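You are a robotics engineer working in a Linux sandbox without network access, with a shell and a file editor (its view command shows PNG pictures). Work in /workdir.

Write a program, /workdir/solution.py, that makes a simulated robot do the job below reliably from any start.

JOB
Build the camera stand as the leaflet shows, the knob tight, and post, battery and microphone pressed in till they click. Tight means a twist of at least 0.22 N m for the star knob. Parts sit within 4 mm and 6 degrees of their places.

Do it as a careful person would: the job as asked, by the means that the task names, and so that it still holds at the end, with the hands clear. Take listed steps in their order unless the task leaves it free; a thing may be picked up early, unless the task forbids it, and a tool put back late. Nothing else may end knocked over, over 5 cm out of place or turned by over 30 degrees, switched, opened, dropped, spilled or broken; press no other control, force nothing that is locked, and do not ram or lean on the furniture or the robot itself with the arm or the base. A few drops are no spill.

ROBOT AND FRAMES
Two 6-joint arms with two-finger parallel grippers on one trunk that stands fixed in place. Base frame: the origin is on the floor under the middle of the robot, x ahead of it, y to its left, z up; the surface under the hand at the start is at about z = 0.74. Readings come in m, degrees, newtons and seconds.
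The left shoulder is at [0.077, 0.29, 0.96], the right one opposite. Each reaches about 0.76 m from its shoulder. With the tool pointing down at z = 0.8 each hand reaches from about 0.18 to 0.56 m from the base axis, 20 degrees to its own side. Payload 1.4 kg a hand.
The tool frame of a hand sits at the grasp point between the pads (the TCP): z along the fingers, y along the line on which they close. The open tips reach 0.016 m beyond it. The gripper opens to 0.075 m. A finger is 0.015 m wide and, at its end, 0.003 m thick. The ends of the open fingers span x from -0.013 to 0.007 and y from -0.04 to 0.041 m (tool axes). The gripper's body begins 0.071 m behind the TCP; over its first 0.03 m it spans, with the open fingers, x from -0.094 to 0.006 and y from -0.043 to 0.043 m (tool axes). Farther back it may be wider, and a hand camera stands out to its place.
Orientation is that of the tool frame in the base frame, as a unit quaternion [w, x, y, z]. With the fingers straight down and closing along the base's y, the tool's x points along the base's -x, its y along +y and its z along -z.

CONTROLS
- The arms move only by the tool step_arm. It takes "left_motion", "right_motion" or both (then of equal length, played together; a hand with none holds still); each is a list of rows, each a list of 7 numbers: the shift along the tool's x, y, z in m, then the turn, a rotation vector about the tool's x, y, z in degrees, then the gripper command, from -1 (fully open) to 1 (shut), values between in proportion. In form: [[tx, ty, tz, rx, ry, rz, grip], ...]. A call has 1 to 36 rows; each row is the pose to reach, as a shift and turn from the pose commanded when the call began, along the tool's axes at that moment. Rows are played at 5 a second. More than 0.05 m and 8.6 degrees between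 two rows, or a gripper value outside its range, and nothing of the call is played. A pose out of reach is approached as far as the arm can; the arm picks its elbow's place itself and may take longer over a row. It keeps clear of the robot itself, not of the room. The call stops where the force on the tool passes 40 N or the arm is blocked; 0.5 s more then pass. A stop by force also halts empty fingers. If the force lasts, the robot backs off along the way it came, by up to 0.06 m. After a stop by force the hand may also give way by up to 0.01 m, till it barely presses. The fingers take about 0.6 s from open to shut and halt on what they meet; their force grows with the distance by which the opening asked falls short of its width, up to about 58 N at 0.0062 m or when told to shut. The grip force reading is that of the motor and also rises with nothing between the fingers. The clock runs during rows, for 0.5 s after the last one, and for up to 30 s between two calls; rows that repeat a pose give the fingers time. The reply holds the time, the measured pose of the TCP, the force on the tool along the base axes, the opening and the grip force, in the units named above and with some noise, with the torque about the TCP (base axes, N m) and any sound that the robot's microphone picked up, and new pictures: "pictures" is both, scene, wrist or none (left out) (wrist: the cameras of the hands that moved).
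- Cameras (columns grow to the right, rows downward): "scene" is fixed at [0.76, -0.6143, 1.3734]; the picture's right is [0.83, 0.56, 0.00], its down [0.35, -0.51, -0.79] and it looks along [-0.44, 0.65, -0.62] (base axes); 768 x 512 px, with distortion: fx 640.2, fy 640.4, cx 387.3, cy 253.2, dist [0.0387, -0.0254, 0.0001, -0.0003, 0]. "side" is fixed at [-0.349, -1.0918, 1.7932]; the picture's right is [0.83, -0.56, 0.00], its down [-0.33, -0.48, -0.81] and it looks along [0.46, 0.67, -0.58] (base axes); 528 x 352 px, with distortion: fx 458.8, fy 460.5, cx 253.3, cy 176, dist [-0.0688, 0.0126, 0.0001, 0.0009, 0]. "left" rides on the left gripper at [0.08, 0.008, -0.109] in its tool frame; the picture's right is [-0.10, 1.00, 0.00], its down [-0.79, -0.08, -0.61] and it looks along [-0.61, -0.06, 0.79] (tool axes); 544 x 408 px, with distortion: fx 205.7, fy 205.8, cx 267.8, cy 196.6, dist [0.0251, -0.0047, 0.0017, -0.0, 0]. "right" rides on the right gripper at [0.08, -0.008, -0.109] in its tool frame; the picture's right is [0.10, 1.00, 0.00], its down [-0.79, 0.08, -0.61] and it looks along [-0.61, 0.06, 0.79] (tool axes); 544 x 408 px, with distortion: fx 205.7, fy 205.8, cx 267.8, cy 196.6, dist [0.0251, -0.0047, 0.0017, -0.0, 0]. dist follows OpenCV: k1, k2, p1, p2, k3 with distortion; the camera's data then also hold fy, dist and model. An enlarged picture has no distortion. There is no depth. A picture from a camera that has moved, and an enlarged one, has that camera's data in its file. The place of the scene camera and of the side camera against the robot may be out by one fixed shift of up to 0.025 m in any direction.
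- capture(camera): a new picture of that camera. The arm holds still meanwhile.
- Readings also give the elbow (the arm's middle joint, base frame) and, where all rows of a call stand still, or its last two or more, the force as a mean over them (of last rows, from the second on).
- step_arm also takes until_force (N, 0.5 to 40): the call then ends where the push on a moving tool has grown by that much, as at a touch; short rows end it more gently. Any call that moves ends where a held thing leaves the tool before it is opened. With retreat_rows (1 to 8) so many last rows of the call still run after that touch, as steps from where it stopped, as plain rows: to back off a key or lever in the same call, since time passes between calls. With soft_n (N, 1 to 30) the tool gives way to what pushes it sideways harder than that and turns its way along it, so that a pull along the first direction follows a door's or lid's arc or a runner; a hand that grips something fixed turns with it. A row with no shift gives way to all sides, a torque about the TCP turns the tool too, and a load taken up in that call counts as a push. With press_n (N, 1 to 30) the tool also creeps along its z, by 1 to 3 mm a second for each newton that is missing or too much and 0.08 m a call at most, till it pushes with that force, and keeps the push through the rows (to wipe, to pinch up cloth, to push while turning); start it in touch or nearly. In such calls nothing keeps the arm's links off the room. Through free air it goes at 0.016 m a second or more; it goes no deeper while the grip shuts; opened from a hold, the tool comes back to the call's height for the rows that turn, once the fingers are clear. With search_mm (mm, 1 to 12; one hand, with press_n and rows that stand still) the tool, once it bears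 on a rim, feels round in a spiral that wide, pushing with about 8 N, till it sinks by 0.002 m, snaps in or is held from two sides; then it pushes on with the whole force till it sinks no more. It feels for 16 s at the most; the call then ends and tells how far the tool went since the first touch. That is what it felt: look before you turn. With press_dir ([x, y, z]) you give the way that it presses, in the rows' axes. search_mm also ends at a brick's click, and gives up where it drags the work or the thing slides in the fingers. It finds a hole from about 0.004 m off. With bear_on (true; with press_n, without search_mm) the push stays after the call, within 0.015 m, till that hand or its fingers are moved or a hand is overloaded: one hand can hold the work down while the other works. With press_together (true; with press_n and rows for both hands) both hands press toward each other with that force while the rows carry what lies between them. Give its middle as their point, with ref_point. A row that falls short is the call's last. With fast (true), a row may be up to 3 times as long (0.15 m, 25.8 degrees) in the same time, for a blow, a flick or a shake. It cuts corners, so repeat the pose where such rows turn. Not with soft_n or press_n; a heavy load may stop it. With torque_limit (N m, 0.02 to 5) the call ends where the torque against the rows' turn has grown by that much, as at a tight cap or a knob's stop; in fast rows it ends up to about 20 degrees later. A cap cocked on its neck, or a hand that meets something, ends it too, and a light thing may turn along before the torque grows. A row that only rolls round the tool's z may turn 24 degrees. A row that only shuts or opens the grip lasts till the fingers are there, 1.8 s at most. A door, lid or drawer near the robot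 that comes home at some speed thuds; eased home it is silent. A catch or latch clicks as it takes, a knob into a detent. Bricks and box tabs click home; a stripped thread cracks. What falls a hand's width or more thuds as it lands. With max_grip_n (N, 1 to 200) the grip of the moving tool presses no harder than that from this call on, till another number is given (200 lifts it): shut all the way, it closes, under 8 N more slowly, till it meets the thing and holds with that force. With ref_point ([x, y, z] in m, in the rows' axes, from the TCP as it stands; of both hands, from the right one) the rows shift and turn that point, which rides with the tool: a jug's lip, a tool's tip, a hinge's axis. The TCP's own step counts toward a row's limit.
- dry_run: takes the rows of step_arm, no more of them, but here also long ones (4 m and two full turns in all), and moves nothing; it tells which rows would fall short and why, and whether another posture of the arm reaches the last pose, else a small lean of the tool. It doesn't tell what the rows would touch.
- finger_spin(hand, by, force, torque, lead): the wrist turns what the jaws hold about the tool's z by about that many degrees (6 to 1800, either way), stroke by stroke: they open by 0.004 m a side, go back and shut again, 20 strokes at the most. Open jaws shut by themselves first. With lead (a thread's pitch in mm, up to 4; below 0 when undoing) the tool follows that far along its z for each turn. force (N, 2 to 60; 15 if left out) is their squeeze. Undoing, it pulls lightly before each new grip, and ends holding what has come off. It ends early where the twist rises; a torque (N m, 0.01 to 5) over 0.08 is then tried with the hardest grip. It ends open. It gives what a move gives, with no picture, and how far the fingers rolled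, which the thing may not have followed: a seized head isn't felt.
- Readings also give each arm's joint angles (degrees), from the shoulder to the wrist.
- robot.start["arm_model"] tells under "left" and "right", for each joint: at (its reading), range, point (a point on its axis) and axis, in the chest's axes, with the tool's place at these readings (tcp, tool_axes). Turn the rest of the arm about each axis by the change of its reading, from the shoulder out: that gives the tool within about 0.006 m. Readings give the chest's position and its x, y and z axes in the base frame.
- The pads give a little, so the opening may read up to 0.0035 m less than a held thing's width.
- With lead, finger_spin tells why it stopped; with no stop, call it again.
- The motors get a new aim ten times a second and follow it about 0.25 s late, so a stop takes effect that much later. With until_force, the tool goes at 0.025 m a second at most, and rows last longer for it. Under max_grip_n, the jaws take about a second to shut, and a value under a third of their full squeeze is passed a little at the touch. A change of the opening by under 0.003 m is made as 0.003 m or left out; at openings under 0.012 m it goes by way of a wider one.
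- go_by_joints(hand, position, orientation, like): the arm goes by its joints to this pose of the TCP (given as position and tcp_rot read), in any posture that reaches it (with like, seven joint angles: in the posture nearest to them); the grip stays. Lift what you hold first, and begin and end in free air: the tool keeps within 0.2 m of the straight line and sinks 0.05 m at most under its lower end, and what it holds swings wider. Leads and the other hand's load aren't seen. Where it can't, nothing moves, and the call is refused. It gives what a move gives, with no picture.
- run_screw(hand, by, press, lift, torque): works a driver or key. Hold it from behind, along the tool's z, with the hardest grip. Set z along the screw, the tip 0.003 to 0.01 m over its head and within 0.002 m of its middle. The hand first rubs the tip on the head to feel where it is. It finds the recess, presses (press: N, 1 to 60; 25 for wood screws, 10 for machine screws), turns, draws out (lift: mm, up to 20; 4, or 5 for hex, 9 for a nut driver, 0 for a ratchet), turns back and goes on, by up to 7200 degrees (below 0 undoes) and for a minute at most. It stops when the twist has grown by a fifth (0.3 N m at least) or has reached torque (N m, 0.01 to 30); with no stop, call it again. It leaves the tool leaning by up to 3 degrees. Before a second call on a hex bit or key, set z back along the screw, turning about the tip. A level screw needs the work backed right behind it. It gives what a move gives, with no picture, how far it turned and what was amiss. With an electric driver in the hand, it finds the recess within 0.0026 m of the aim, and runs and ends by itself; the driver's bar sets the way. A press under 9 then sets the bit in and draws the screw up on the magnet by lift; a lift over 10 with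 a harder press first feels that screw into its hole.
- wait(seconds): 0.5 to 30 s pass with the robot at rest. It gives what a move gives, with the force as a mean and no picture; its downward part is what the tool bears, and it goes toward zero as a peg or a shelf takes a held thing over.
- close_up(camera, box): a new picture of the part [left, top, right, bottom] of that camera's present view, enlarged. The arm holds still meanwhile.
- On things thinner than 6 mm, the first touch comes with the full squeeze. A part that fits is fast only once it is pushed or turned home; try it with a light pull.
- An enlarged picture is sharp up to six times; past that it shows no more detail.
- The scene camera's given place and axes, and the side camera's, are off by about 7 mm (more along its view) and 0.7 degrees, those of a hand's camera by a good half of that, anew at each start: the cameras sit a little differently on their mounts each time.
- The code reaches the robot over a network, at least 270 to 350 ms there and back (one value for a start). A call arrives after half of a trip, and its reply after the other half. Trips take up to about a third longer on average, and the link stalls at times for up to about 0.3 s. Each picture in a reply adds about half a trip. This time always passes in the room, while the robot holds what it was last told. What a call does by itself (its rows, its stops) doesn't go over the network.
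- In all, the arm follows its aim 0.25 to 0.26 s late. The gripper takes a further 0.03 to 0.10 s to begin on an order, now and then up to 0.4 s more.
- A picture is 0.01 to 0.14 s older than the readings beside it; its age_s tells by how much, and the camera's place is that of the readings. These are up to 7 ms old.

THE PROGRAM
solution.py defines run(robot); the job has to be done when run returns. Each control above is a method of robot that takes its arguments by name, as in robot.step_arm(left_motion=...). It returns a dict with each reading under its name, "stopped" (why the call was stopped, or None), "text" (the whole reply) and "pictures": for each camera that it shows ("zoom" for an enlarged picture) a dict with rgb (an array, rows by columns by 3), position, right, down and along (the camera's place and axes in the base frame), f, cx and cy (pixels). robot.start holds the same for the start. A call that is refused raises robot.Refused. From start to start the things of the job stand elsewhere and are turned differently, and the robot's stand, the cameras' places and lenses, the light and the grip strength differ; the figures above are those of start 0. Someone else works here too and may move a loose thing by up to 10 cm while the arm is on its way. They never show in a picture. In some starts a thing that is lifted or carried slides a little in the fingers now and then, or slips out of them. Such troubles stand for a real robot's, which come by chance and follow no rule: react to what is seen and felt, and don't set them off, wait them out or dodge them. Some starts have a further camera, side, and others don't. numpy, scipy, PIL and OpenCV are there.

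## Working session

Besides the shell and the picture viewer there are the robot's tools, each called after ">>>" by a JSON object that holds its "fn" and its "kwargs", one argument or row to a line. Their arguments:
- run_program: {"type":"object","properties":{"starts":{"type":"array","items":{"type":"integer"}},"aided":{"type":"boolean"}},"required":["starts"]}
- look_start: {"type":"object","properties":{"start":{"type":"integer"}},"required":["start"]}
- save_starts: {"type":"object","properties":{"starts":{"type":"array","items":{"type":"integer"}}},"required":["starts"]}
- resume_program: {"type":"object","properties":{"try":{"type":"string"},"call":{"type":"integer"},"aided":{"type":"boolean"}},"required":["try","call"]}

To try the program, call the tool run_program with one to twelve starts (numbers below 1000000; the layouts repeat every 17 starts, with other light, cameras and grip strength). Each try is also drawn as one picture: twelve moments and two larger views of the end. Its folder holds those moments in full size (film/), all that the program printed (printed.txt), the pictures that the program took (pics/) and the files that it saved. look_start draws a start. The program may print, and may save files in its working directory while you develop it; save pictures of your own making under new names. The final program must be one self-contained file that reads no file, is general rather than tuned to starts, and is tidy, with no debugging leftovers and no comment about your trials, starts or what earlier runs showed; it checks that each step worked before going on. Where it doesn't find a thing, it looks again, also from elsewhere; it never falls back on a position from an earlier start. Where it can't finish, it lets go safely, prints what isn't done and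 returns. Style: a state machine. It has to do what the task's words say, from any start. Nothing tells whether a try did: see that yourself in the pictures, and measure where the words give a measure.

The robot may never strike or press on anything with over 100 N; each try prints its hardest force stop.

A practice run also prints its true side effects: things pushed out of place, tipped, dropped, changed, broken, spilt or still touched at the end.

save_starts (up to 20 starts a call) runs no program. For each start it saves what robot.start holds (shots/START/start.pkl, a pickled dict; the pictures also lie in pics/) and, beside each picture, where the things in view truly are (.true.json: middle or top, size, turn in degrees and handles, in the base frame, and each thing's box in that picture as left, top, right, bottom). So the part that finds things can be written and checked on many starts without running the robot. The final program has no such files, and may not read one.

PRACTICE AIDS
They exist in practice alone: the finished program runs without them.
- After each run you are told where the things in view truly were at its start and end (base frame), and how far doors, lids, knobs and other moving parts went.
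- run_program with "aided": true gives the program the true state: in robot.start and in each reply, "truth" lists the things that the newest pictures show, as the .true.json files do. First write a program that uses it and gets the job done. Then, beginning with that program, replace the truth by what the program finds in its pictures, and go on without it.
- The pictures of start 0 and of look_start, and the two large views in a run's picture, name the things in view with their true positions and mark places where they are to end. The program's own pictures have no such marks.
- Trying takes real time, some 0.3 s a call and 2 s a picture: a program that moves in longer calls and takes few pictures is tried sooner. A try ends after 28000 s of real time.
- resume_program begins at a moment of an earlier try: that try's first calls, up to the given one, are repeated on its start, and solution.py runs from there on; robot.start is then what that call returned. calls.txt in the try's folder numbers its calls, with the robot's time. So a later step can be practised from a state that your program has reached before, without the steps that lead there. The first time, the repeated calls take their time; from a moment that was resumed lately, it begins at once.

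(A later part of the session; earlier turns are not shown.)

```bash
cd /workdir; sed -n 1,560p solution.py
```

```text
"""Builds the camera stand: post, lamp, spacer, arm, knob (tightened), camera, battery and microphone.

Edge models of the parts are fitted to the pictures (Sight). The fits and the joint readings feed one estimate of
where everything truly is (Belief). From that, the Planner chooses grasps and free ways, Hands moves the soft arms,
and the Builder, a state machine, takes the job from step to step and checks each.
"""
from contextlib import suppress
from copy import deepcopy
from itertools import product

import cv2
import numpy as np
from scipy.spatial import ConvexHull
from scipy.spatial.transform import Rotation

MM = 1e-3
DEG = np.pi / 180
X, Y, Z = np.eye(3)
TABLE = 0.74


# ---------------------------------------------------------------- geometry

def rot(v):
    return cv2.Rodrigues(np.asarray(v, float).reshape(3))[0]


def rotvec(R):
    return Rotation.from_matrix(R[:3, :3]).as_rotvec()


def rx(a):
    c, s = np.cos(a), np.sin(a)
    return np.array([[1, 0, 0], [0, c, -s], [0, s, c]])


def ry(a):
    c, s = np.cos(a), np.sin(a)
    return np.array([[c, 0, s], [0, 1, 0], [-s, 0, c]])


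def rz(a):
    c, s = np.cos(a), np.sin(a)
    return np.array([[c, -s, 0], [s, c, 0], [0, 0, 1]])


def pose(R=None, p=(0, 0, 0)):
    T = np.eye(4)
    if R is not None:
        T[:3, :3] = R
    T[:3, 3] = p
    return T


def shift(x=0.0, y=0.0, z=0.0):
    return pose(None, (x, y, z))


def inv(T):
    return pose(T[:3, :3].T, -T[:3, :3].T @ T[:3, 3])


def apply(T, points):
    return np.asarray(points, float) @ T[:3, :3].T + T[:3, 3]


def twist(d):
    """The pose for a six-vector: a shift and a rotation vector."""
    return pose(rot(d[3:]), d[:3])


def untwist(T):
    return np.r_[T[:3, 3], rotvec(T)]


def adjoint(T):
    """Carries a small twist from the frame T into the frame that T is given in."""
    R, (x, y, z) = T[:3, :3], T[:3, 3]
    A = np.zeros((6, 6))
    A[:3, :3] = A[3:, 3:] = R
    A[:3, 3:] = np.array([[0, -z, y], [z, 0, -x], [-y, x, 0]]) @ R
    return A


def unit(v):
    v = np.asarray(v, float)
    return v / np.maximum(np.linalg.norm(v, axis=-1, keepdims=True), 1e-12)


def norm(v):
    return float(np.linalg.norm(v))


def wrap(a, period=2 * np.pi):
    return (a + period / 2) % period - period / 2


def angle_of(T):
    return np.arccos(np.clip((np.trace(T[:3, :3]) - 1) / 2, -1, 1))


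def blend(A, B, share):
    """The pose that lies this share of the way from A to B."""
    return A @ twist(share * untwist(inv(A) @ B))


def yaw_of(T):
    return np.arctan2(T[1, 0] - T[0, 1], T[0, 0] + T[1, 1])


def spread(*sigmas):
    """A covariance from six standard deviations, in mm and degrees."""
    return np.diag(np.square(np.array(sigmas, float) * [MM, MM, MM, DEG, DEG, DEG]))


# -------------------------------------------------------------- kinematics

SIDE = {"left": -1, "right": 1}
JOINT_LOW = np.radians([-148, -88, 2, -88, 2, -118])
JOINT_HIGH = np.radians([173, 118, 175, 88, 178, 118])
UPPER_ARM, FOREARM, FOREARM_BEND = 0.264, np.hypot(0.06, 0.245), np.arctan2(0.06, 0.245)


def shoulder(side):
    return np.array([0.06, -0.3 * SIDE[side], 0.96])


def chain(side, q):
    """The tool's pose at these joint angles, with a point on each joint's axis and the axes."""
    s = SIDE[side]
    p1, R = shoulder(side), rz(s * q[0])
    across = R[:, 1]
    p2, R = p1 + R @ [0.02, 0, 0], R @ ry(q[1])
    p3, R = p2 + R @ [0, 0, UPPER_ARM], R @ ry(q[2])
    p4, R = p3 + R @ [-0.06, 0, 0.245], R @ ry(q[3])
    wrist, a5, R = p4 + R @ [0, 0, 0.074], s * R[:, 0], R @ rx(s * q[4])
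    a6, R = R[:, 1], R @ ry(q[5])
    tool = pose(R @ np.array([[1, 0, 0], [0, 0, s], [0, -s, 0]]), wrist + R @ [0.044, 0.1663 * s, 0])
    return tool, np.array([p1, p2, p3, p4, wrist, wrist]), np.array([s * Z, across, across, across, a5, a6])


def tool_pose(side, q):
    return chain(side, q)[0]


def jacobian(side, q):
    T, points, axes = chain(side, q)
    return np.vstack([np.cross(axes, T[:3, 3] - points).T, axes.T])


def joints_for(side, T):
    """The elbow-up joint angles for a tool pose, or a stack of them; NaN beyond the arm's length."""
    s = SIDE[side]
    x, z = T[..., :3, 0], T[..., :3, 2]
    wrist = T[..., :3, 3] - 0.044 * x - 0.1663 * z - shoulder(side)
    heading = np.arctan2(wrist[..., 1], wrist[..., 0])
    cos, sin = np.cos(heading), np.sin(heading)
    pitch = wrap(np.arctan2(cos * z[..., 0] + sin * z[..., 1], z[..., 2]) - 2.6) + 2.6
    q5 = np.arccos(np.clip(s * (cos * z[..., 1] - sin * z[..., 0]), -1, 1))
    out = np.hypot(wrist[..., 0], wrist[..., 1]) - 0.02 - 0.074 * np.sin(pitch)
    up = wrist[..., 2] - 0.074 * np.cos(pitch)
    c = (out * out + up * up - UPPER_ARM ** 2 - FOREARM ** 2) / (2 * UPPER_ARM * FOREARM)
    elbow = np.arccos(np.where(np.abs(c) <= 1, c, np.nan))
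    q2 = np.arctan2(out, up) - np.arctan2(FOREARM * np.sin(elbow), UPPER_ARM + FOREARM * c)
    q3 = elbow + FOREARM_BEND
    ahead, across = cos * x[..., 0] + sin * x[..., 1], cos * x[..., 1] - sin * x[..., 0]
    level = ahead * np.cos(pitch) - x[..., 2] * np.sin(pitch)
    upward = ahead * np.sin(pitch) + x[..., 2] * np.cos(pitch)
    q6 = np.arctan2(s * np.sin(q5) * across - np.cos(q5) * upward, level)
    return np.stack([s * heading, q2, q3, pitch - q2 - q3, q5, q6], -1)


def joint_room(q):
    """How far a posture is from the nearest joint limit or from a stretched elbow; below 0 if out of reach."""
    room = np.minimum(np.minimum(q - JOINT_LOW, JOINT_HIGH - q).min(-1), (q[..., 2] - FOREARM_BEND - 12 * DEG) / 2)
    return np.nan_to_num(room, nan=-1.0)


def downward(position, heading=0.0, tilt=0.0):
    """A tool pose whose fingers point down and lean by tilt toward heading; the camera is behind."""
    return pose(rz(heading) @ ry(-tilt) @ np.diag([-1.0, 1, -1]), position)


# ------------------------------------------------------------------ shapes

class Shape:
    """A rigid thing, built in mm: points along its edges, and convex solids that hide what is behind them."""

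    def __init__(self, step=2.0):
        self.step, self.rows, self.solids, self.hulls, self.volumes = step, [], [], [], []

    def edge(self, a, b, n1, n2, bevel=0.0, count=None, soft=False):
        """A straight edge between faces with the normals n1 and n2; a soft one shows only as an outline."""
        a, b = np.array(a, float), np.array(b, float)
        count = count or max(1, int(round(norm(b - a) / self.step)))
        for t in (np.arange(count) + 0.5) / count:
            self.rows.append(np.r_[a + t * (b - a), unit(b - a), unit(n1), unit(n2), bevel, 0, 0, soft])

    def solid(self, points):
        points = np.array(points, float)
        hull = ConvexHull(points)
        self.solids.append(np.unique(np.round(hull.equations, 5), axis=0) * [1, 1, 1, MM])
        self.volumes.append(hull.volume)
        self.hulls.append(points * MM)

    def block(self, xs, ys, zs):
        self.solid([(x, y, z) for x in xs for y in ys for z in zs])

    def outline(self, corners, z0, z1, bevel, ends=(0, 1), uprights=True):
        """The edges of a prism; corners run anticlockwise round matter, clockwise round a hole."""
        corners = np.array([(x, y, 0.0) for x, y in corners])
        along = unit(np.roll(corners, -1, 0) - corners)
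        out = np.cross(along, Z)
        for k, a in enumerate(corners):
            b = corners[(k + 1) % len(corners)]
            gap = along[k] * min(1.0, norm(b - a) / 8)
            for end in ends:
                z = (z0, z1)[end] * Z
                self.edge(a + gap + z, b - gap + z, out[k], (-Z, Z)[end], bevel)
            if uprights and z1 - z0 > 3:
                convex = np.cross(along[k - 1], along[k])[2] > 0
                self.edge(a + (z0 + 1) * Z, a + (z1 - 1) * Z, out[k - 1], out[k], bevel * convex)

    def box(self, x, y, width, depth, z0, z1, bevel=1.0, ends=(0, 1)):
        self.outline(rectangle(x, y, width, depth), z0, z1, bevel, ends)
        self.block((x - width / 2, x + width / 2), (y - depth / 2, y + depth / 2), (z0, z1))

    def frame(self, x, y, outer, inner, z0, z1, bevel=1.0, ends=(0, 1)):
        """A box with a rectangular hole from top to bottom."""
        self.outline(rectangle(x, y, *outer), z0, z1, bevel, ends)
        self.outline(rectangle(x, y, *inner)[::-1], z0, z1, bevel / 2, ends)
        for s in (-0.5, 0.5):
            self.block((x + s * inner[0], x + s * outer[0]), (y - outer[1] / 2, y + outer[1] / 2), (z0, z1))
            self.block((x - outer[0] / 2, x + outer[0] / 2), (y + s * inner[1], y + s * outer[1]), (z0, z1))

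    def circle(self, x, y, radius, z, n1, n2, soft=False):
        """A round edge; the faces' normals are given as (outward, upward)."""
        count = 4 * max(3, int(round(radius * 1.5 / self.step)))
        for a in np.arange(count) * 2 * np.pi / count:
            out, along = rz(a)[:, 0], rz(a)[:, 1]
            p = np.array([x, y, z]) + radius * out
            self.edge(p - along, p + along, n1[0] * out + n1[1] * Z, n2[0] * out + n2[1] * Z, 0, 1, soft)

    def turned(self, x, y, profile, rims, soft_rims=()):
        """A convex turned body, from (radius, height) pairs going up; rims lists those with an edge."""
        normals = [(0, -1)]
        for (r0, z0), (r1, z1) in zip(profile, profile[1:]):
            normals.append((z1 - z0, r0 - r1))
            count = max(1, int(round((z1 - z0) / self.step)))
            for t in (np.arange(count) + 0.5) / count:
                for limb in (-1, 1):
                    self.rows.append(np.r_[x, y, z0 + t * (z1 - z0), Z, X, X, r0 + t * (r1 - r0), limb,
                                           (r1 - r0) / (z1 - z0), 0])
        normals.append((0, 1))
        for k in rims + soft_rims:
            self.circle(x, y, *profile[k], normals[k], normals[k + 1], k in soft_rims)
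        self.solid([(x + r * np.cos(a), y + r * np.sin(a), z) for a in np.arange(10) * np.pi / 5 for r, z in profile])

    def rod(self, x, y, radius, z0, z1, rims=(0, 1)):
        self.turned(x, y, [(radius, z0), (radius, z1)], rims)

    def done(self):
        rows = np.array(self.rows).reshape(-1, 16)
        self.point, self.along, self.n1, self.n2 = rows[:, :3] * MM, rows[:, 3:6], rows[:, 6:9], rows[:, 9:12]
        self.bevel, self.limb, self.flare, self.soft = rows[:, 12] * MM, rows[:, 13], rows[:, 14], rows[:, 15] > 0
        self.ridge = unit(self.n1 + self.n2)
        inset = self.bevel / np.maximum((self.ridge * self.n1).sum(1), 0.3)
        self.core = self.point - self.ridge * (inset * (self.limb == 0))[:, None]
        self.corners = np.vstack(self.hulls)
        self.middle = (self.corners.min(0) + self.corners.max(0)) / 2
        self.radius = np.linalg.norm(self.corners - self.middle, axis=1).max()
        self.centre = np.average([h.mean(0) for h in self.hulls], axis=0, weights=self.volumes)
        self.inner = np.vstack([h.mean(0) + np.array([[0.5], [0.7]])[np.arange(len(h)) % 2] * (h - h.mean(0))
                                for h in self.hulls])
        self.planes = np.vstack(self.solids)
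        self.starts = np.cumsum([0] + [len(s) for s in self.solids[:-1]])
        return self

    def hides(self, eye, points, margin=-0.15 * MM):
        """Which of the points (in the shape's frame) it hides from the eye."""
        hidden = np.zeros(len(points), bool)
        ray = eye - points
        t = np.clip(((self.middle - points) * ray).sum(1) / (ray * ray).sum(1), 0, 1)
        near = np.linalg.norm(points + t[:, None] * ray - self.middle, axis=1) < self.radius + 2 * abs(margin)
        if near.any():
            outside = self.planes[:, :3] @ points[near].T + self.planes[:, 3:] - margin
            rate = self.planes[:, :3] @ ray[near].T
            crossing = -outside / np.where(np.abs(rate) < 1e-12, 1e-12, rate)
            enter = np.maximum.reduceat(np.where(rate <= -1e-12, crossing, 0), self.starts)
            leave = np.minimum.reduceat(np.where(rate > -1e-12, crossing, 1), self.starts)
            hidden[near] = (np.maximum(enter, 0) < np.minimum(leave, 1)).any(0)
        return hidden

    def distance(self, points):
        """A lower bound of each point's distance from the shape; below zero inside."""
        outside = self.planes[:, :3] @ points.T + self.planes[:, 3:]
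        return np.maximum.reduceat(outside, self.starts).min(0)

    def contour(self, eye):
        """The edge points as seen from the eye, their directions, which are outlines, and which are in sight.

        Along an outline the shape is always on the same hand.
        """
        view = unit(eye - self.core)
        front1, front2 = (view * self.n1).sum(1) > 0, (view * self.n2).sum(1) > 0
        side = unit(np.cross(self.along, view))
        slant = (view * self.along).sum(1)
        is_limb = self.limb != 0
        is_outline = (front1 != front2) | is_limb
        out = np.where(is_outline[:, None], side * np.sign((side * self.ridge).sum(1))[:, None], self.ridge)
        toward = self.flare * slant / np.sqrt(np.maximum(1 - slant ** 2, 1e-6))
        round_out = (side * (self.limb * np.sqrt(np.maximum(1 - toward ** 2, 0)))[:, None]
                     + np.cross(side, self.along) * toward[:, None])
        out[is_limb] = round_out[is_limb]
        points = self.core + self.bevel[:, None] * out
        seen = (is_outline | front1 & ~self.soft) & (np.abs(slant) < 0.97) & (np.abs(toward) < 0.9)
        seen[seen] = ~self.hides(eye, np.where(is_limb[:, None], points, self.point)[seen])
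        along = self.along + self.flare[:, None] * out
        return points, along * np.where((side * out).sum(1) < 0, -1, 1)[:, None], is_outline, seen


def rectangle(x, y, width, depth):
    return [(x + a * width / 2, y + b * depth / 2) for a, b in ((1, -1), (1, 1), (-1, 1), (-1, -1))]


# --------------------------------------------------- the parts, measured in mm

def plate_shape():
    s = Shape(3)
    s.box(0, 0, 200, 140, 0, 12, 3.0)
    grid = rectangle(23, -12, 85.3, 85.3)
    for k in range(4):
        s.edge((*grid[k], 12.2), (*grid[k - 1], 12.2), Z, Z)
    s.step = 1.5
    s.frame(-75, 0, (38, 38), (24.8, 24.8), 12, 40, 0.5)
    s.rod(78, 50, 11, 12, 31.5)
    s.circle(78, 50, 3.2, 31.5, (-1, 0), (0, 1))
    return s.done()


def block_shape():
    s = Shape(3)
    s.frame(0, 32.5, (52, 65), (28, 28), 0, 34, ends=(1,))
    s.box(0, -32.5, 52, 65, 0, 28, ends=(1,))
    s.outline(rectangle(0, 0, 52, 130), 0, 1, 1.0, ends=(0,))
    s.outline(rectangle(0, -32.5, 8.8, 8.8)[::-1], 27, 28, 0.3, ends=(1,))
    return s.done()


def post_shape():
    s = Shape()
    s.box(0, 0, 24, 24, 0, 100)
    s.box(0, 0, 16, 16, 100, 166)
    s.step = 1
    s.turned(0, 0, [(3.8, 166), (3.8, 177.5), (2, 180)], (0, 2))
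    return s.done()


def spacer_shape():
    s = Shape(1.5)
    s.frame(0, 0, (28, 28), (16.7, 16.7), 0, 28)
    return s.done()


def hub_and_bar(end):
    s = Shape(1.5)
    s.frame(0, 0, (30, 30), (16.7, 16.7), 0, 20)
    s.step = 2
    for y in (-1, 1):
        for z, normal in ((0, -Z), (11.6, Z)):
            s.edge((16, 8 * y, z), (end - 1, 8 * y, z), y * Y, normal, 1.0)
    s.block((15, end), (-8, 8), (0, 11.6))
    return s


def lamp_shape():
    s = hub_and_bar(65)
    for radius, out in ((45, 1), (27, -1)):
        s.circle(110, 0, radius - 0.4 * out, 11, (out, 0), (0, 1))
        s.circle(110, 0, radius - 0.4 * out, 0.4, (out, 0), (0, -1))
    for k in range(12):
        s.solid([(110 + r * np.cos(a), r * np.sin(a), z)
                 for a in (k * np.pi / 6, (k + 1) * np.pi / 6) for r in (28.2, 44.6) for z in (0, 11)])
    return s.done()


def arm_shape():
    s = hub_and_bar(77)
    s.frame(110.5, 0, (66, 56), (58.2, 48.1), 0, 18)
    s.outline(rectangle(110.5, 0, 48, 39.5)[::-1], 2, 3, 0.3, ends=(1,))
    for g in (-0.5, 0.5):
        s.block((110.5 + 48 * g, 110.5 + 58.2 * g), (-24, 24), (0, 3))
        s.block((81.5, 139.5), (39.5 * g, 48 * g), (0, 3))
    return s.done()


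def knob_shape():
    s = Shape(1.5)
    s.rod(0, 0, 11.5, 0, 14.5, rims=(0,))
    star = [(20, 17.9, 16, 17.9)[k % 4] * rz(k * np.pi / 12)[:2, 0] for k in range(24)]
    s.outline(star, 14.5, 26, 0, uprights=False)
    for k in range(6):
        R = rz(k * np.pi / 3)
        s.edge(R @ [20, 0, 15.5], R @ [20, 0, 25], R @ rz(0.7) @ X, R @ rz(-0.7) @ X)
        lobe = [(0, 0)] + [star[(4 * k + j) % 24] for j in (-2, 0, 2)]
        s.solid([(x, y, z) for x, y in lobe for z in (14.5, 26)])
    return s.done()


def camera_shape():
    s = Shape()
    s.rod(0, 0, 17.7, 0, 22, rims=(0,))
    s.box(0, 0, 56, 46, 22, 73, 1.5)
    s.frame(0, 0, (50, 40), (43, 33), 73, 80, 0.6)
    return s.done()


def battery_shape():
    s = Shape(1.5)
    s.box(0, 0, 42, 32, 0, 20, 1.3)
    return s.done()


def microphone_shape():
    s = Shape(1.5)
    s.turned(0, 0, [(1.2, 0), (3, 1.5), (3, 18)], (0,))
    s.turned(0, 0, [(7.9, 18), (7.9, 62.5), (6, 66)], (0,))
    s.turned(0, 0, [(7.5, 66), (12.7, 71.5), (12.7, 84), (11, 93), (5, 98)], (0, 4), (1, 2, 3))
    return s.done()


class Part:
    """A thing of the kit. Lengths are given in mm and kept in m.

    tint: red over green and blue over green, then the least and most brightness, as logarithms against the table.
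    ups: which of its directions point up when it rests on the table; the first is how it is laid out.
    turns, flips: its shape looks the same after 1/turns of a turn about z, and (flips) upside down.
    grips: (place, line of closing, width, drawback); a drawback of 3 or more serves only to fetch the part.
    host, seat: what it is mounted on, and where. It meets its close fit `tight` above the seat, and is free
    of the host `clear` above it. play: how it may sit in its seat (sideways, in height, leaning, turned).
    mark: (middle, half width, half height) of a face with print or a display.
    accent: some points of another colour, and its tint.
    """

    def __init__(self, shape, tint, mass=0.0, ups=(Z,), turns=1, flips=False, grips=(), host=None, seat=(0, 0, 0),
                 tight=0.0, clear=0.0, play=(0.3, 0.4, 1.5, 1.0), clicks=False, mark=None, accent=None):
        self.shape, self.tint, self.mass, self.host, self.clicks = shape, tint, mass, host, clicks
        self.stands_out = np.hypot(*tint[:2]) > 0.2 or tint[3] < -0.3
        self.seat, self.tight, self.clear = shift(*np.array(seat) * MM), tight * MM, clear * MM
        self.play = spread(play[0], play[0], play[1], play[2], play[2], play[3])
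        self.mark = None if mark is None else np.array(mark, float) * MM
        self.accent = accent and (np.array(accent[0]) * MM, accent[1])
        self.turns = [pose(rz(2 * np.pi * k / turns)) for k in range(turns)]
        self.flip = shift(*shape.middle) @ pose(rx(np.pi)) @ shift(*-shape.middle)
        self.likenesses = self.turns + [self.flip @ S for S in self.turns] * flips
        self.goals = [S for S in self.likenesses if mark is None or norm(apply(S, self.mark[0]) - self.mark[0]) < MM]
        self.grips = [(np.array(at) * MM, np.array(line, float), width * MM, cost) for at, line, width, cost in grips]
        self.rests = [self.resting(up) for up in ups]
        self.skin = self.surface_points()

    def resting(self, up):
        """Its pose on a table at height 0 with this direction up, and its centre of mass over the origin."""
        R = Rotation.align_vectors([Z, X], [unit(up), np.cross(Y + 0.01 * Z, up)], [1, 1e-6])[0].as_matrix()
        T = pose(R, -R @ self.shape.centre)
        return shift(z=-apply(T, self.shape.corners)[:, 2].min()) @ T

    def laid(self, rest, T):
        """A resting pose, turned and shifted on its floor to be nearest to the pose T."""
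        rest = pose(rz(yaw_of(T @ inv(rest)))) @ rest
        rest[:2, 3] += (apply(T, self.shape.centre) - apply(rest, self.shape.centre))[:2]
        return rest

    def dropped(self, T, floor):
        """Where it rests if it falls straight down from the pose T."""
        rest = max((rest @ S for rest in self.rests for S in self.likenesses), key=lambda S: S[2, :3] @ T[2, :3])
        return self.laid(shift(z=floor) @ rest, T)

    def tumbled(self, T):
        """The resting poses on the same spot as T that differ from it by quarter turns, and may look much like it."""
        place = np.r_[apply(T, self.shape.centre)[:2], apply(T, self.shape.corners)[:, 2].min()]
        level_axis = T[:3, np.argmin(np.abs(T[2, :3]))]
        return [pose(rz(np.arctan2(level_axis[1], level_axis[0]) + turn), place) @ rest
                for rest in self.rests for turn in np.arange(0, self.period(rest) - 0.01, np.pi / 2)]

    def period(self, rest):
        """The turn about the upright after which it looks the same in this resting pose."""
        return 2 * np.pi / (len(self.turns) if abs(rest[2, 2]) > 0.9 else 1)

    def surface_points(self):
        """Points on its edges and through its body, some 7 mm apart."""
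        low, high = self.shape.corners.min(0), self.shape.corners.max(0)
        grid = np.stack(np.meshgrid(*[np.arange(a + 3 * MM, b, 9 * MM) for a, b in zip(low, high)]), -1).reshape(-1, 3)
        points = np.vstack([self.shape.corners, self.shape.point, grid[self.shape.distance(grid) < 0]])
        return points[np.unique(np.floor(points / (7 * MM)), axis=0, return_index=True)[1]]


BAR_GRIPS = [((0, 0, 11), Y, 30, 0), ((0, 0, 15), Y, 30, 0.2), ((29, 0, 6), Y, 16, 0.4), ((50, 0, 6), Y, 16, 1.0),
             ((0, 0, 17), X, 30, 1.0), ((0, 0, 19), X, 30, 1.3)]
RING_GRIPS = [(110 * X + 36 * rz(a)[:, 0] + 6 * Z, rz(a)[:, 0], 18, 3) for a in np.arange(-6, 7) * np.pi / 8]
TRAY_GRIPS = [((110, 0, 10), Y, 56, 3), ((110, 0, 15), X, 66, 4)]
PARTS = {
    "plate": Part(plate_shape(), (-0.04, 0.06, -3.0, -0.45)),
    "block": Part(block_shape(), (0.19, -0.27, -1.4, 0.3)),
    "post": Part(
        post_shape(), (-0.02, 0.03, -1.2, 0.4), 0.12, (X, Z), turns=4,
        host="plate", seat=(-75, 0, 12), tight=28, clear=28, play=(0.15, 0.3, 0.2, 0.7), clicks=True,
        grips=[((0, 0, 125), Y, 16, 0), ((0, 0, 150), Y, 16, 0.3), ((0, 0, 80), Y, 24, 0.2)]),
    "lamp": Part(
        lamp_shape(), (-0.01, 0.02, -0.4, 1.0), 0.06, (Z, (-0.06, 0, -1)),
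        host="post", seat=(0, 0, 100), tight=66, clear=80,
        grips=BAR_GRIPS + RING_GRIPS),
    "spacer": Part(
        spacer_shape(), (0.17, -0.85, -1.8, 0.3), 0.02, (Z, X), turns=4, flips=True,
        host="post", seat=(0, 0, 120), tight=46, clear=60,
        grips=[((0, 0, 14), Y, 28, 0), ((0, 0, 19), Y, 28, 0.15)]),
    "arm": Part(
        arm_shape(), (-0.25, 0.35, -2.5, -0.3), 0.05, (Z, (-0.02, 0, -1), (0.14, 1, 0), (0.14, -1, 0)),
        host="post", seat=(0, 0, 148), tight=18, clear=32,
        grips=BAR_GRIPS + TRAY_GRIPS),
    "knob": Part(
        knob_shape(), (0.82, -0.04, -2.0, 0.0), 0.02, (Z, (0, 1, 0.43), (0, 1, -0.12), -Z), turns=6,
        host="post", seat=(0, 0, 168), tight=12, clear=12, play=(0.3, 8, 0.7, 90),
        grips=[((0, 0, 20), Y, 38.5, 0), ((0, 0, 20), X, 40, 3), ((0, 0, 6), X, 23, 3)]),
    "camera": Part(
        camera_shape(), (-0.03, 0.07, -2.2, 0.1), 0.12, (Z, X, Y, -Z), turns=2,
        host="arm", seat=(110.5, 0, -19), tight=15, clear=37, play=(0.7, 0.6, 0.7, 1.3),
        grips=[((0, 0, 55), Y, 46, 0), ((0, 0, 55), X, 56, 0.1)],
        mark=((0, -23, 47.5), (23, 0, 0), (0, 0, 21))),
    "battery": Part(
        battery_shape(), (-0.38, -0.16, -1.9, 0.0), 0.05, (Z, X, Y), turns=2, flips=True,
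        host="camera", seat=(0, 0, 73), tight=7, clear=7, clicks=True,
        grips=[((0, 0, z), *across, (z - 13) / 15) for z in (13, 15.5, 18) for across in ((Y, 32), (X, 42))],
        mark=((0, 0, 20), (17, 0, 0), (0, 12, 0))),
    "microphone": Part(
        microphone_shape(), (-0.02, 0.04, -3.0, -0.45), 0.03, ((1, 0, 0.075),), turns=24,
        host="plate", seat=(78, 50, 13.5), tight=18, clear=18, play=(0.3, 1, 1, 90), clicks=True,
        grips=[((0, 0, 40), Y, 16, 0), ((0, 0, 48), Y, 16, 0.1), ((0, 0, 78), Y, 25, 0.6)],
        accent=([(0, 0, 4), (0, 0, 8), (0, 0, 12), (0, 0, 15)], (0.22, -0.57, -1.9, 0.6))),
}
TABLE_TINT = (0.0, 0.0, -0.75, 1.5)
STEPS = ["post", "lamp", "spacer", "arm", "knob", "camera", "battery", "microphone"]
POST_IN_BLOCK, PLATE_TOP = shift(0, 32.5 * MM, 8 * MM), 12 * MM


# ------------------------------------------------------- the robot's own shape

FULL_OPENING = 0.075
# A finger's sections: z, back and front x, thickness at the back and at the front.
FINGER = [(15, -6, 7, 2.5, 2.7), (0, -17.3, 7, 3, 5.5), (-12, -25, 7, 3, 7.6), (-48, -56, 7.2, 4, 22.5),
          (-69, -94, 7.2, 6, 27)]


def add_finger(s, sign, gap):
    def at(x, y, z):
        return x, sign * (y + gap), z
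    s.edge(at(7, 0.3, 13.6), at(7, 1.9, 13.6), X, Z - 0.9 * X, count=8)
    s.edge(at(6.7, 3, 14), at(6.8, 7.6, -12.1), X, sign * Y - X, count=25)
    s.edge(at(6.8, 7.6, -12.1), at(7.2, 23.3, -50.5), X, sign * Y - X, count=30)
    back = [at(-6.7, 0, 12), at(-17.3, 0, 0), at(-30, 0, -20), at(-44, 0, -40)]
    for a, b in zip(back, back[1:]):
```

```bash
cd /workdir; sed -n 561,1080p solution.py
```

```text
        s.edge(a, b, -sign * Y, -X, count=12)
    for pair in zip(FINGER, FINGER[1:]):
        s.solid([at(x, y, z) for z, x0, x1, y0, y1 in pair for x, y in ((x1, 0), (x1, y1), (x0, 0), (x0, y0))])
    return s


def hand_shape():
    s = Shape()
    s.block((-94, 10), (-48, 48), (-101, -66))
    s.rod(-44, 0, 34, -215, -101)
    s.block((-96, -70), (-20, 20), (-128, -101))
    return s.done()


def rod_shape(radius, length):
    s = Shape()
    s.rod(0, 0, radius, -radius / 2, length + radius / 2)
    return s.done()


def finger_balls():
    """Balls (x, y, z, radius) that fill a shut finger on the +y side."""
    levels, balls = np.array(FINGER[::-1]), []
    for z in (14.5, 10, 5, 0, -6, -13, -21, -30, -40, -51, -62):
        x0, x1, y0, y1 = (np.interp(z, levels[:, 0], levels[:, k]) for k in range(1, 5))
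        for t in np.linspace(0, 1, int((x1 - x0) / (5 + y1 / 3)) + 2):
            radius = (y0 + t * (y1 - y0)) / 2
            balls.append((x0 + radius + t * (x1 - x0 - 2 * radius), radius, z, radius))
    return np.array(balls) * MM


OPEN_FINGERS = add_finger(add_finger(Shape(), -1, 37.5), 1, 37.5).done()
FINGERS = {sign: add_finger(Shape(), sign, 0).done() for sign in (-1, 1)}
HAND, LINK, WRIST, STALK = hand_shape(), rod_shape(38, 260), rod_shape(48, 74), rod_shape(16, 105)
FINGER_BALLS = finger_balls()
HAND_BALLS = np.array([(x, y, -85, 16) for x in (-80, -55, -30, -8) for y in (-32, 0, 32)]
                      + [(x, y, z, 6) for x, z in ((-89, -58), (-75, -58), (-89, -76), (-45, -76), (1, -76))
                         for y in (-40, -20, 0, 20, 40)]
                      + [(-44, 0, z, 32) for z in (-112, -140, -168, -195)] + [(-82, 0, -112, 20)]
                      + [(x, 0, -113, 10) for x in (5, 25, 45, 62)] + [(87, y, -117, 17) for y in (-9, 9)]) * MM


# ---------------------------------------------------------------- pictures

def gradients_of(image, blur, valid=None):
    """The colour gradients of an image, and the strength that grain alone gives."""
    smooth = cv2.GaussianBlur(image, (0, 0), blur)
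    gx, gy = (cv2.Sobel(smooth, cv2.CV_32F, *d, scale=0.125) for d in ((1, 0), (0, 1)))
    strength = np.sqrt((gx[::2, ::2] ** 2 + gy[::2, ::2] ** 2).sum(2))
    if valid is not None and valid[::2, ::2].any():
        strength = strength[valid[::2, ::2]]
    return gx, gy, max(float(np.percentile(strength, 35)), 0.025)


def edges_of(gx, gy, grain):
    """For eight directions, how much each pixel looks like an edge across that direction."""
    xx, yy, xy = (np.einsum("ijk,ijk->ij", a, b) for a, b in ((gx, gx), (gy, gy), (gx, gy)))
    energy = xx + yy + np.float32(1e-9)
    strength = energy / (energy + np.float32((3 * grain + 0.06) ** 2))
    maps = []
    for a in np.arange(8, dtype=np.float32) * np.float32(np.pi / 8):
        share = (xx * np.cos(a) ** 2 + yy * np.sin(a) ** 2 + xy * np.sin(2 * a)) / energy
        maps.append(cv2.GaussianBlur(strength * (np.square(share * share) - np.float32(0.2)), (0, 0), 0.7))
    return np.array(maps)


def direction_bins(normals):
    return np.round(np.arctan2(normals[:, 1], normals[:, 0]) / (np.pi / 8)).astype(int) % 8


class View:
    """One picture without distortion, with its colour gradients at several scales."""

    def __init__(self, picture):
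        rgb = np.asarray(picture["rgb"], np.uint8)
        self.f = float(picture["f"])
        self.centre = np.array([picture["cx"], picture["cy"]], float)
        if "dist" in picture and np.any(picture["dist"]):
            lens = np.array([[self.f, 0, self.centre[0]], [0, picture.get("fy", self.f), self.centre[1]], [0, 0, 1]])
            ideal = np.array([[self.f, 0, self.centre[0]], [0, self.f, self.centre[1]], [0, 0, 1]])
            maps = cv2.initUndistortRectifyMap(lens, np.array(picture["dist"], float), None, ideal,
                                               rgb.shape[1::-1], cv2.CV_32FC1)
            rgb = cv2.remap(rgb, *maps, cv2.INTER_CUBIC, borderMode=cv2.BORDER_REPLICATE)
        self.size = np.array(rgb.shape[1::-1])
        u, _, v = np.linalg.svd(np.array([picture["right"], picture["down"], picture["along"]], float).T)
        self.stated_pose = pose(u @ v, picture["position"])
        self.images = [np.sqrt(rgb.astype(np.float32) + 4)]
        self.gradients, self.edge_maps, self.tint_maps = {}, {}, {}
        self.colours = np.log(cv2.GaussianBlur(rgb.astype(np.float32), (0, 0), 1.0) + 8)
        self.white = None

    def project(self, points):
        return self.centre + self.f * points[..., :2] / np.maximum(points[..., 2:], 1e-3)

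    def ray(self, pixel):
        return np.r_[(np.asarray(pixel, float) - self.centre) / self.f, 1.0]

    def inside(self, pixels, border=3):
        return ((pixels > border) & (pixels < self.size - 1 - border)).all(-1)

    def at(self, image, pixels):
        u, v = np.clip(np.round(pixels).astype(int), 0, self.size - 1).T
        return image[v, u]

    def tint_map(self, tint):
        """How well each pixel's colour, taken against the table's, agrees with a tint."""
        if tint not in self.tint_maps:
            red, green, blue = np.moveaxis(self.colours - self.white, 2, 0)
            bright = (red + green + blue) / 3
            off = np.hypot(red - green - tint[0], blue - green - tint[1]) / (0.1 + 0.4 * np.hypot(*tint[:2]))
            within = np.clip(np.minimum(bright - tint[2], tint[3] - bright) / 0.2 + 0.5, 0, 1)
            self.tint_maps[tint] = (within / (1 + off ** 6)).astype(np.float32)
        return self.tint_maps[tint]

    def image(self, level):
        """The picture at half the size per level."""
        while len(self.images) <= level:
            self.images.append(cv2.pyrDown(self.images[-1]))
        return self.images[level]

    def gradient(self, level):
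        if level not in self.gradients:
            self.gradients[level] = gradients_of(self.image(level), 0.9 if level == 0 else 0.5)
        return self.gradients[level]

    def edge_map(self, level):
        if level not in self.edge_maps:
            self.edge_maps[level] = edges_of(*self.gradient(level))
        return self.edge_maps[level]

    def edges_near(self, pixels, normals, level, reach):
        """For each pixel the likeliest edge along its normal: its offset in pixels and how clear it is."""
        gx, gy, grain = self.gradient(level)
        steps = np.arange(-reach - 1, reach + 1.1, 0.5)
        tangents = normals[:, ::-1] * [-1, 1]
        line = pixels[:, None] / 2 ** level + steps[:, None] * normals[:, None]
        sx = sy = 0
        for slide in (-1.5, 0, 1.5):
            at = (line + slide * tangents[:, None]).astype(np.float32)
            sx = sx + cv2.remap(gx, at, None, cv2.INTER_LINEAR) / 3
            sy = sy + cv2.remap(gy, at, None, cv2.INTER_LINEAR) / 3
        across = np.linalg.norm(sx * normals[:, None, :1] + sy * normals[:, None, 1:], axis=2)
        straight = across ** 2 / ((sx * sx + sy * sy).sum(2) + 1e-9)
        before, here, after = across[:, :-2], across[:, 1:-1], across[:, 2:]
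        merit = ((here >= before) & (here > after)) * np.sqrt(here) * straight[:, 1:-1] ** 2
        merit = merit * np.exp(-0.5 * (steps[1:-1] / (0.6 * reach)) ** 2)
        rows, best = np.arange(len(pixels)), merit.argmax(1)
        a, b, c = before[rows, best], here[rows, best], after[rows, best]
        offset = steps[1:-1][best] + 0.25 * (a - c) / np.minimum(a - 2 * b + c, -1e-9)
        clear = (merit[rows, best] > 0) * b * b / (b * b + (2 * grain + 0.03) ** 2) * straight[rows, best + 1] ** 2
        return np.clip(offset, -reach - 1, reach + 1) * 2 ** level, clear


class Match:
    """Fits a shape's edges to a picture. Poses are those of the shape in the camera's frame."""

    def __init__(self, view, shape, blockers=(), tint=None, accent=None):
        self.view, self.shape, self.blockers, self.tint, self.accent = view, shape, blockers, tint, accent
        self.padded, self.possible, self.in_sight = {}, 1, 0

    def unblocked(self, points):
        """Which of the points, given in the camera's frame, are in the picture with no other thing before them."""
        seen = self.view.inside(self.view.project(points)) & (points[:, 2] > 0.02)
        for shape, back, margin in self.blockers:
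            if seen.any():
                seen[seen] = ~shape.hides(back[:3, 3], apply(back, points[seen]), margin)
        return seen

    def tint_share(self, T):
        """How much of the shape's picture has the thing's colour."""
        points = apply(T, self.shape.inner)
        pixels = self.view.project(points[self.unblocked(points)])
        return float(self.view.at(self.view.tint_map(self.tint), pixels).mean()) if len(pixels) > 3 else 1.0

    def shows_accent(self, T):
        if self.accent is None:
            return False
        spots, tint = self.accent
        points = apply(T, spots)
        pixels = self.view.project(points[self.unblocked(points)])
        near = cv2.dilate(self.view.tint_map(tint), np.ones((3, 3)))
        return len(pixels) > 1 and self.view.at(near, pixels).mean() > 0.4

    def samples(self, T, most=500):
        """The edge points in sight, their pixels and normals, and which are outlines."""
        points, along, is_outline, seen = self.shape.contour(inv(T)[:3, 3])
        self.possible = max(int(seen.sum()), 1)
        placed = apply(T, points)
        pixels = self.view.project(placed)
        seen[seen] = self.unblocked(placed[seen])
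        self.in_sight = int(seen.sum())
        keep = np.flatnonzero(seen)
        if len(keep) > most:
            keep = keep[np.linspace(0, len(keep) - 1, most).astype(int)]
        ahead = self.view.project(placed[keep] + 1e-4 * along[keep] @ T[:3, :3].T)
        normals = unit(ahead - pixels[keep])[:, ::-1] * [1, -1]
        return points[keep], pixels[keep], normals, is_outline[keep]

    def slopes(self, T, points, normals):
        """Pixels along each normal per unit of the shape's twist."""
        placed = apply(T, points)
        depth = placed[:, 2:]
        g = self.view.f / depth * np.c_[normals, -(normals * placed[:, :2] / depth).sum(1)] @ T[:3, :3]
        return np.c_[g, np.cross(points, g)]

    def level_for(self, T, pixel_size):
        """The coarsest level at which a pixel covers no more than pixel_size on the shape."""
        per_metre = self.view.f / max(apply(T, self.shape.middle)[2], 0.05)
        return int(np.clip(np.floor(np.log2(pixel_size * per_metre)), 0, 4))

    def slide(self, T, level, reach):
        """The best shift of the shape across the picture, within reach pixels: its merit and the pose."""
        points, pixels, normals, is_outline = self.samples(T, 160)
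        if len(points) < 12:
            return -1.0, T
        r = int(np.ceil(reach / 2 ** level))
        if (level, r) not in self.padded:
            tinted = self.tint and np.pad(self.view.tint_map(self.tint)[::2 ** level, ::2 ** level], r + 1)
            edges = np.pad(self.view.edge_map(level), ((0, 0), (r + 1,) * 2, (r + 1,) * 2))
            self.padded = {(level, r): (edges, tinted)}
        padded, tinted = self.padded[level, r]
        cells = np.round(pixels / 2 ** level).astype(int) + 1
        total = np.zeros((2 * r + 1, 2 * r + 1), np.float32)
        for (u, v), b, twice in zip(cells, direction_bins(normals), is_outline):
            total += padded[b, v:v + 2 * r + 1, u:u + 2 * r + 1] * np.float32(1 + twice)
        grid = np.arange(-r, r + 1) / max(r, 1)
        total = total / (len(points) + is_outline.sum() + 10) - 0.04 * (grid[:, None] ** 2 + grid ** 2)
        if self.tint:
            inner = self.view.project(apply(T, self.shape.inner[::len(self.shape.inner) // 24 + 1]))
            cells = np.round(inner[self.view.inside(inner, 2 ** level)] / 2 ** level).astype(int) + 1
            for u, v in cells:
                total += 0.25 / len(cells) * tinted[v:v + 2 * r + 1, u:u + 2 * r + 1]
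        v, u = np.unravel_index(total.argmax(), total.shape)
        middle = apply(T, points.mean(0))
        seen_at = self.view.project(middle) + np.array([u - r, v - r]) * 2 ** level
        return float(total[v, u]), shift(*(self.view.ray(seen_at) * middle[2] - middle)) @ T

    def refine(self, T, expected, covariance, coarsest, finest):
        """Draws the pose T onto the edges, held toward the expected pose by its covariance.

        A seventh unknown lets the outline swell or shrink a little, as blur and bevels make it do.
        """
        stiffness = np.linalg.inv(covariance)
        information = pull = None
        for level in [*range(coarsest, finest - 1, -1), finest]:
            for reach in (3, 2):
                points, pixels, normals, is_outline = self.samples(T)
                if len(points) < 12:
                    return None
                offset, clear = self.view.edges_near(pixels, normals, level, reach)
                per_mm = self.view.f * MM / apply(T, points)[:, 2]
                swelling = is_outline * np.hypot(0.25 * 2 ** level, 0.07 * per_mm)
                J = np.c_[self.slopes(T, points, normals), swelling]
                scatter = np.hypot(0.45 * 2 ** level, per_mm * np.where(is_outline, 0.08, 0.22))
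                weight = clear / scatter ** 2 * min(0.4, 16 / max(clear.sum(), 1))
                drift, step = untwist(inv(expected) @ T), np.zeros(7)
                for width in (4, 3, 2, 2):
                    w = weight / (1 + ((offset - J @ step) / (width * scatter)) ** 2) ** 2
                    H, g = J.T @ (w[:, None] * J), J.T @ (w * offset)
                    coupling = H[6, :6] / (H[6, 6] + 1)
                    information, pull = H[:6, :6] - np.outer(H[6, :6], coupling), g[:6] - coupling * g[6]
                    step[:6] = np.linalg.solve(information + stiffness, pull - stiffness @ drift)
                    step[6] = g[6] / (H[6, 6] + 1) - coupling @ step[:6]
                T = T @ twist(step[:6])
        hits = clear * np.exp(-0.5 * ((offset - J @ step) / (1.5 * scatter)) ** 2)
        share = 1.0 + is_outline
        drift = untwist(inv(expected) @ T)
        return Fit(T, information, pull - information @ step[:6], float((hits * share).sum() / share.sum()),
                   self.in_sight / self.possible, float(np.sqrt(drift @ stiffness @ drift)), self.in_sight)

    def locate(self, expected, covariance):
        """The best fit within what the covariance allows."""
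        middle = self.shape.middle
        placed = apply(expected, middle)
        if placed[2] < 0.03:
            return None
        across = np.vstack([self.slopes(expected, middle[None], n[None]) for n in np.eye(2)])
        doubt = across @ covariance @ across.T
        reach = min(3 * np.sqrt(np.linalg.eigvalsh(doubt)[-1]), 0.3 * self.view.size[0])
        level = self.level_for(expected, np.clip(self.shape.radius / 14, 1.4 * MM, 2.6 * MM))
        finest = self.level_for(expected, 0.3 * MM)
        rest = covariance - covariance @ across.T @ np.linalg.solve(doubt, across @ covariance)
        pixel = 2 ** level * placed[2] / self.view.f
        starts = [expected @ twist(d) for d in self.variations(expected, rest, pixel)]
        if len(starts) > 1 or reach > 1.5 * 2 ** level:
            ranked = sorted((self.slide(T, level, reach) for T in starts), key=lambda r: -r[0])
            starts = []
            for merit, T in ranked:
                if merit > 0.7 * ranked[0][0] and len(starts) < 3 and all(
                        np.abs(self.view.project(apply(T, self.shape.corners))
                               - self.view.project(apply(S, self.shape.corners))).max() > 3 * 2 ** level
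                        for S in starts):
                    starts.append(T)
        fits = [self.refine(T, expected, covariance, level, finest) for T in starts]
        return max((f for f in fits if f), key=lambda f: f.score - 0.003 * f.surprise ** 2, default=None)

    def variations(self, T, covariance, pixel):
        """Twists that cover the covariance in steps which deform the shape's picture by some three pixels."""
        corners = self.shape.corners[::3]
        J = np.vstack([self.slopes(T, corners, np.tile(n, (len(corners), 1))) for n in np.eye(2)])
        J *= apply(T, self.shape.middle)[2] / self.view.f / pixel / np.sqrt(len(corners))
        values, vectors = np.linalg.eigh(covariance)
        root = vectors * np.sqrt(np.maximum(values, 0))
        _, effects, ways = np.linalg.svd(J @ root, full_matrices=False)
        grid = np.zeros((1, 6))
        for k, effect in enumerate(effects[:4]):
            count = int(min(effect + 0.3, 5))
            steps = np.arange(-count, count + 1) * max(2.5 / max(effect, 1e-9), 0.5)
            grid = (grid[:, None] + steps[:, None] * ways[k]).reshape(-1, 6)
        return grid[np.argsort((grid ** 2).sum(1))[:45]] @ root.T


class Fit:
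    """A fitted pose, with the information and the remaining pull of the edges on its twist."""

    def __init__(self, T, information, pull, score, share_seen, surprise, count):
        self.pose, self.information, self.pull = T, information, pull
        self.score, self.share_seen, self.surprise, self.count = score, share_seen, surprise, count

    def covariance(self):
        return np.linalg.inv(self.information + np.linalg.inv(spread(200, 200, 200, 100, 100, 100)))


class Overhead:
    """A picture laid flat on level planes over the table, where a resting part looks the same everywhere."""

    CELL, RIM = 3 * MM, 48
    GRID = np.stack(np.meshgrid(np.arange(0.12, 0.84, CELL), np.arange(-0.5, 0.54, CELL), [TABLE]), -1)[:, :, 0]

    def __init__(self, view, eye, blockers, floor=0.0):
        self.view, self.eye, self.floor, self.layers = view, eye, floor, {}
        coarse = apply(inv(eye), self.GRID[::3, ::3] + (floor + 12 * MM) * Z)
        blockers = [(shape, back, margin + 4 * MM) for shape, back, margin in blockers]
        seen = Match(view, None, blockers).unblocked(coarse.reshape(-1, 3)).reshape(coarse.shape[:2])
        self.open = np.kron(seen, np.ones((3, 3), np.float32))[:self.GRID.shape[0], :self.GRID.shape[1]]
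        depth = np.median(coarse[seen][:, 2]) if seen.any() else 1.0
        self.level = int(np.clip(np.round(np.log2(0.8 * self.CELL * view.f / depth)), 0, 4))

    def layer(self, height, tint=None):
        """The edge maps on the plane at this height over the floor, or the map of a tint."""
        key = round((self.floor + height) / (4 * MM)), tint
        if key not in self.layers:
            pixels = self.view.project(apply(inv(self.eye), self.GRID + key[0] * 4 * MM * Z))
            valid = self.view.inside(pixels)
            pixels = pixels.clip(-9, 9999).astype(np.float32)
            if tint:
                maps = cv2.remap(self.view.tint_map(tint), pixels, None, cv2.INTER_LINEAR)[None]
            else:
                flat = cv2.remap(self.view.image(self.level), pixels / 2 ** self.level, None, cv2.INTER_LINEAR,
                                 borderMode=cv2.BORDER_REPLICATE)
                maps = edges_of(*gradients_of(flat, 0.5, valid))
            self.layers[key] = np.pad(maps * (valid * self.open), ((0, 0), (self.RIM,) * 2, (self.RIM,) * 2))
        return self.layers[key]

    def merits(self, part, rest):
        """For each cell, how well the part in this resting pose fits there at its best yaw, and that yaw."""
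        shape, (rows, columns) = part.shape, self.open.shape
        points, along, _, seen = shape.contour(apply(inv(rest), 2 * Z))
        points, along = apply(rest, points[seen]), along[seen] @ rest[:3, :3].T
        upper = np.flatnonzero(points[:, 2] > 4 * MM)
        upper = upper[np.linspace(0, len(upper) - 1, min(len(upper), 56)).astype(int)]
        points, normals = points[upper], np.cross(along[upper], Z)
        inner = apply(rest, shape.inner[np.linspace(0, len(shape.inner) - 1, 17).astype(int)])
        tinted, in_sight = self.layer(np.median(inner[:, 2]), part.tint)[0], np.pad(self.open, self.RIM)
        around = np.vstack([points + 11 * MM * normals, points - 11 * MM * normals]) * [1, 1, 0]
        around = around[~shape.hides(apply(inv(rest), 2 * Z), apply(inv(rest), around), 8 * MM)]
        around = around[np.linspace(0, len(around) - 1, 20).astype(int)]
        if self.floor:
            bare = np.ones_like(in_sight) - (np.hypot(*part.tint[:2]) > 0.2) * tinted
        else:
            bare = self.layer(np.median(inner[:, 2]), TABLE_TINT)[0] * (1 - part.stands_out * tinted)
            bare += 0.6 * (1 - in_sight)
        if part.accent:
            spots = apply(rest, part.accent[0])
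            accent = cv2.dilate(self.layer(spots[0, 2], part.accent[1])[0], np.ones((3, 3)))

        def gather(maps, places):
            total = np.zeros((rows, columns), np.float32)
            for image, (u, v) in zip(maps, np.round(places[:, :2] / self.CELL).astype(int) + self.RIM):
                total += image[v:v + rows, u:u + columns]
            return total / len(places)

        period = part.period(rest)
        best, yaws = np.full((rows, columns), -1, np.float32), np.zeros((rows, columns))
        for yaw in np.linspace(0, period, int(period * max(shape.radius / (7 * MM), 5)), endpoint=False):
            R = rz(yaw).T
            edges = gather([self.layer(z)[b] for z, b in zip(points[:, 2], direction_bins(normals @ R))], points @ R)
            share = np.maximum(gather([in_sight] * len(inner), inner @ R), 0.7)
            merit = (edges + 0.08) * (0.25 + gather([tinted] * len(inner), inner @ R) / share) / share
            merit *= np.minimum(gather([bare] * len(around), around @ R) + 0.15, 1) ** 2
            if part.accent:
                merit *= 0.3 + gather([accent] * len(spots), spots @ R)
            yaws[merit > best] = yaw
            best = np.maximum(best, merit)
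        return best, yaws


# ------------------------------------------------------------------ belief

SETTLED = (0.03, 0.03, 0.03, 0.02, 0.02, 0.02)
BACKLASH = 0.13 * DEG
WANDER = np.radians([0.08, 0.1, 0.15, 0.2, 0.15, 0.15])


def gravity_torques(side, q):
    T, points, axes = chain(side, q)
    links = [(1, 1.3, (points[1] + points[2]) / 2), (2, 1.0, (points[2] + points[3]) / 2),
             (3, 0.45, (points[3] + points[4]) / 2), (4, 0.4, points[4]), (5, 0.7, points[4] + 0.08 * T[:3, 2])]
    torques = np.zeros(6)
    for last, mass, middle in links:
        lever = middle - points[:last + 1]
        torques[:last + 1] += 9.81 * mass * (lever[:, 0] * axes[:last + 1, 1] - lever[:, 1] * axes[:last + 1, 0])
    return torques


def about(T, point, covariance):
    """A covariance given in the base's axes about a point, as one of the twist of the frame T."""
    A = adjoint(inv(T) @ shift(*point))
    return A @ covariance @ A.T


class Belief:
    """Where cameras, hands and parts truly are: a Kalman filter over a tree of frames.

    A hand's frame follows from its joint readings and their errors (offset, sag and a wandering rest).
    Every other frame has a pose in its parent, which is None for the room.
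    """

    def __init__(self):
        self.covariance = np.zeros((0, 0))
        self.slot, self.value, self.parent = {}, {}, {}
        self.joints, self.play, self.lost, self.sightings = {}, {}, set(), []

    def __contains__(self, name):
        return name in self.value and name not in self.lost and self.root(name) not in self.lost

    def put(self, name, parent, value, covariance):
        if name not in self.slot:
            self.slot[name] = slice(len(self.covariance), len(self.covariance) + len(covariance))
            self.covariance = np.pad(self.covariance, (0, len(covariance)))
        at = self.slot[name]
        self.covariance[at], self.covariance[:, at] = 0, 0
        self.covariance[at, at] = covariance
        self.value[name], self.parent[name] = value, parent
        self.lost.discard(name)
        self.sightings = []

    def add_arm(self, side, q):
        self.put(side + " base", None, shift(*shoulder(side)), spread(8, 4, 3, 0.5, 0.6, 0.3))
        errors = np.radians([0] * 6 + [0, 0.06, -0.04, 0.3, 0.3, 0] + [0] * 6)
        sigmas = np.r_[np.radians([0.8, 0.9, 1.1, 2.6, 1.6, 2.6, 0, 0.06, 0.15, 0.4, 0.7, 0.5]), WANDER]
        self.put(side, side + " base", errors, np.diag(sigmas ** 2))
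        self.joints[side], self.play[side] = q, 0.0

    def snapshot(self):
        return deepcopy(vars(self))

    def restore(self, snapshot):
        vars(self).update(snapshot)

    def forget(self, name):
        """Marks a part as lost; its last pose stays as a hint."""
        self.attach(name, None)
        self.lost.add(name)

    def loosen(self, name, covariance):
        self.covariance[self.slot[name], self.slot[name]] += covariance

    def reconsider(self, name, covariance):
        """Allows that a frame has shifted unseen; what was clearly seen of it since the last move still holds."""
        self.loosen(name, covariance)
        for eye, thing, *measurement in self.sightings:
            if name in (thing, self.root(thing)):
                self.observe(eye, thing, *measurement)

    def note_joints(self, side, q):
        """New readings; the wandering error fades and grows anew with the way travelled."""
        change = q - self.joints[side]
        self.play[side] = np.clip(self.play[side] - change[0], -BACKLASH, BACKLASH)
        self.joints[side], self.sightings = q, []
        kept = np.exp(-norm(change) / 0.6)
        at = slice(self.slot[side].stop - 6, self.slot[side].stop)
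        self.value[side][12:] *= kept
        self.covariance[at] *= kept
        self.covariance[:, at] *= kept
        self.covariance[at, at] += np.diag((1 - kept ** 2) * WANDER ** 2 + (0.01 * DEG) ** 2)

    def joint_error(self, side, q):
        offset, sag, wander = self.value[side].reshape(3, 6)
        return offset + sag * gravity_torques(side, q) + wander + np.eye(6)[0] * self.play[side]

    def mounting(self, side):
        return self.value[side + " base"] @ shift(*-shoulder(side))

    def where(self, name):
        if name is None:
            return np.eye(4)
        if name in SIDE:
            q = self.joints[name]
            return self.mounting(name) @ tool_pose(name, q + self.joint_error(name, q))
        return self.where(self.parent[name]) @ self.value[name]

    def slope(self, name):
        """The frame's own twist per unit of each state."""
        J = np.zeros((6, len(self.covariance)))
        if name in SIDE:
            q = self.joints[name] + self.joint_error(name, self.joints[name])
            T = tool_pose(name, q)
            turning = adjoint(pose(T[:3, :3].T)) @ jacobian(name, q)
            J[:, self.slot[name]] = np.hstack([turning, turning * gravity_torques(name, q), turning])
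            J[:, self.slot[name + " base"]] = adjoint(inv(T) @ shift(*shoulder(name)))
        elif name is not None:
            J = adjoint(inv(self.value[name])) @ self.slope(self.parent[name])
            J[:, self.slot[name]] += np.eye(6)
        return J

    def between(self, a, b):
        """The pose of b in a, and its slope."""
        T = inv(self.where(a)) @ self.where(b)
        return T, self.slope(b) - adjoint(inv(T)) @ self.slope(a)
```

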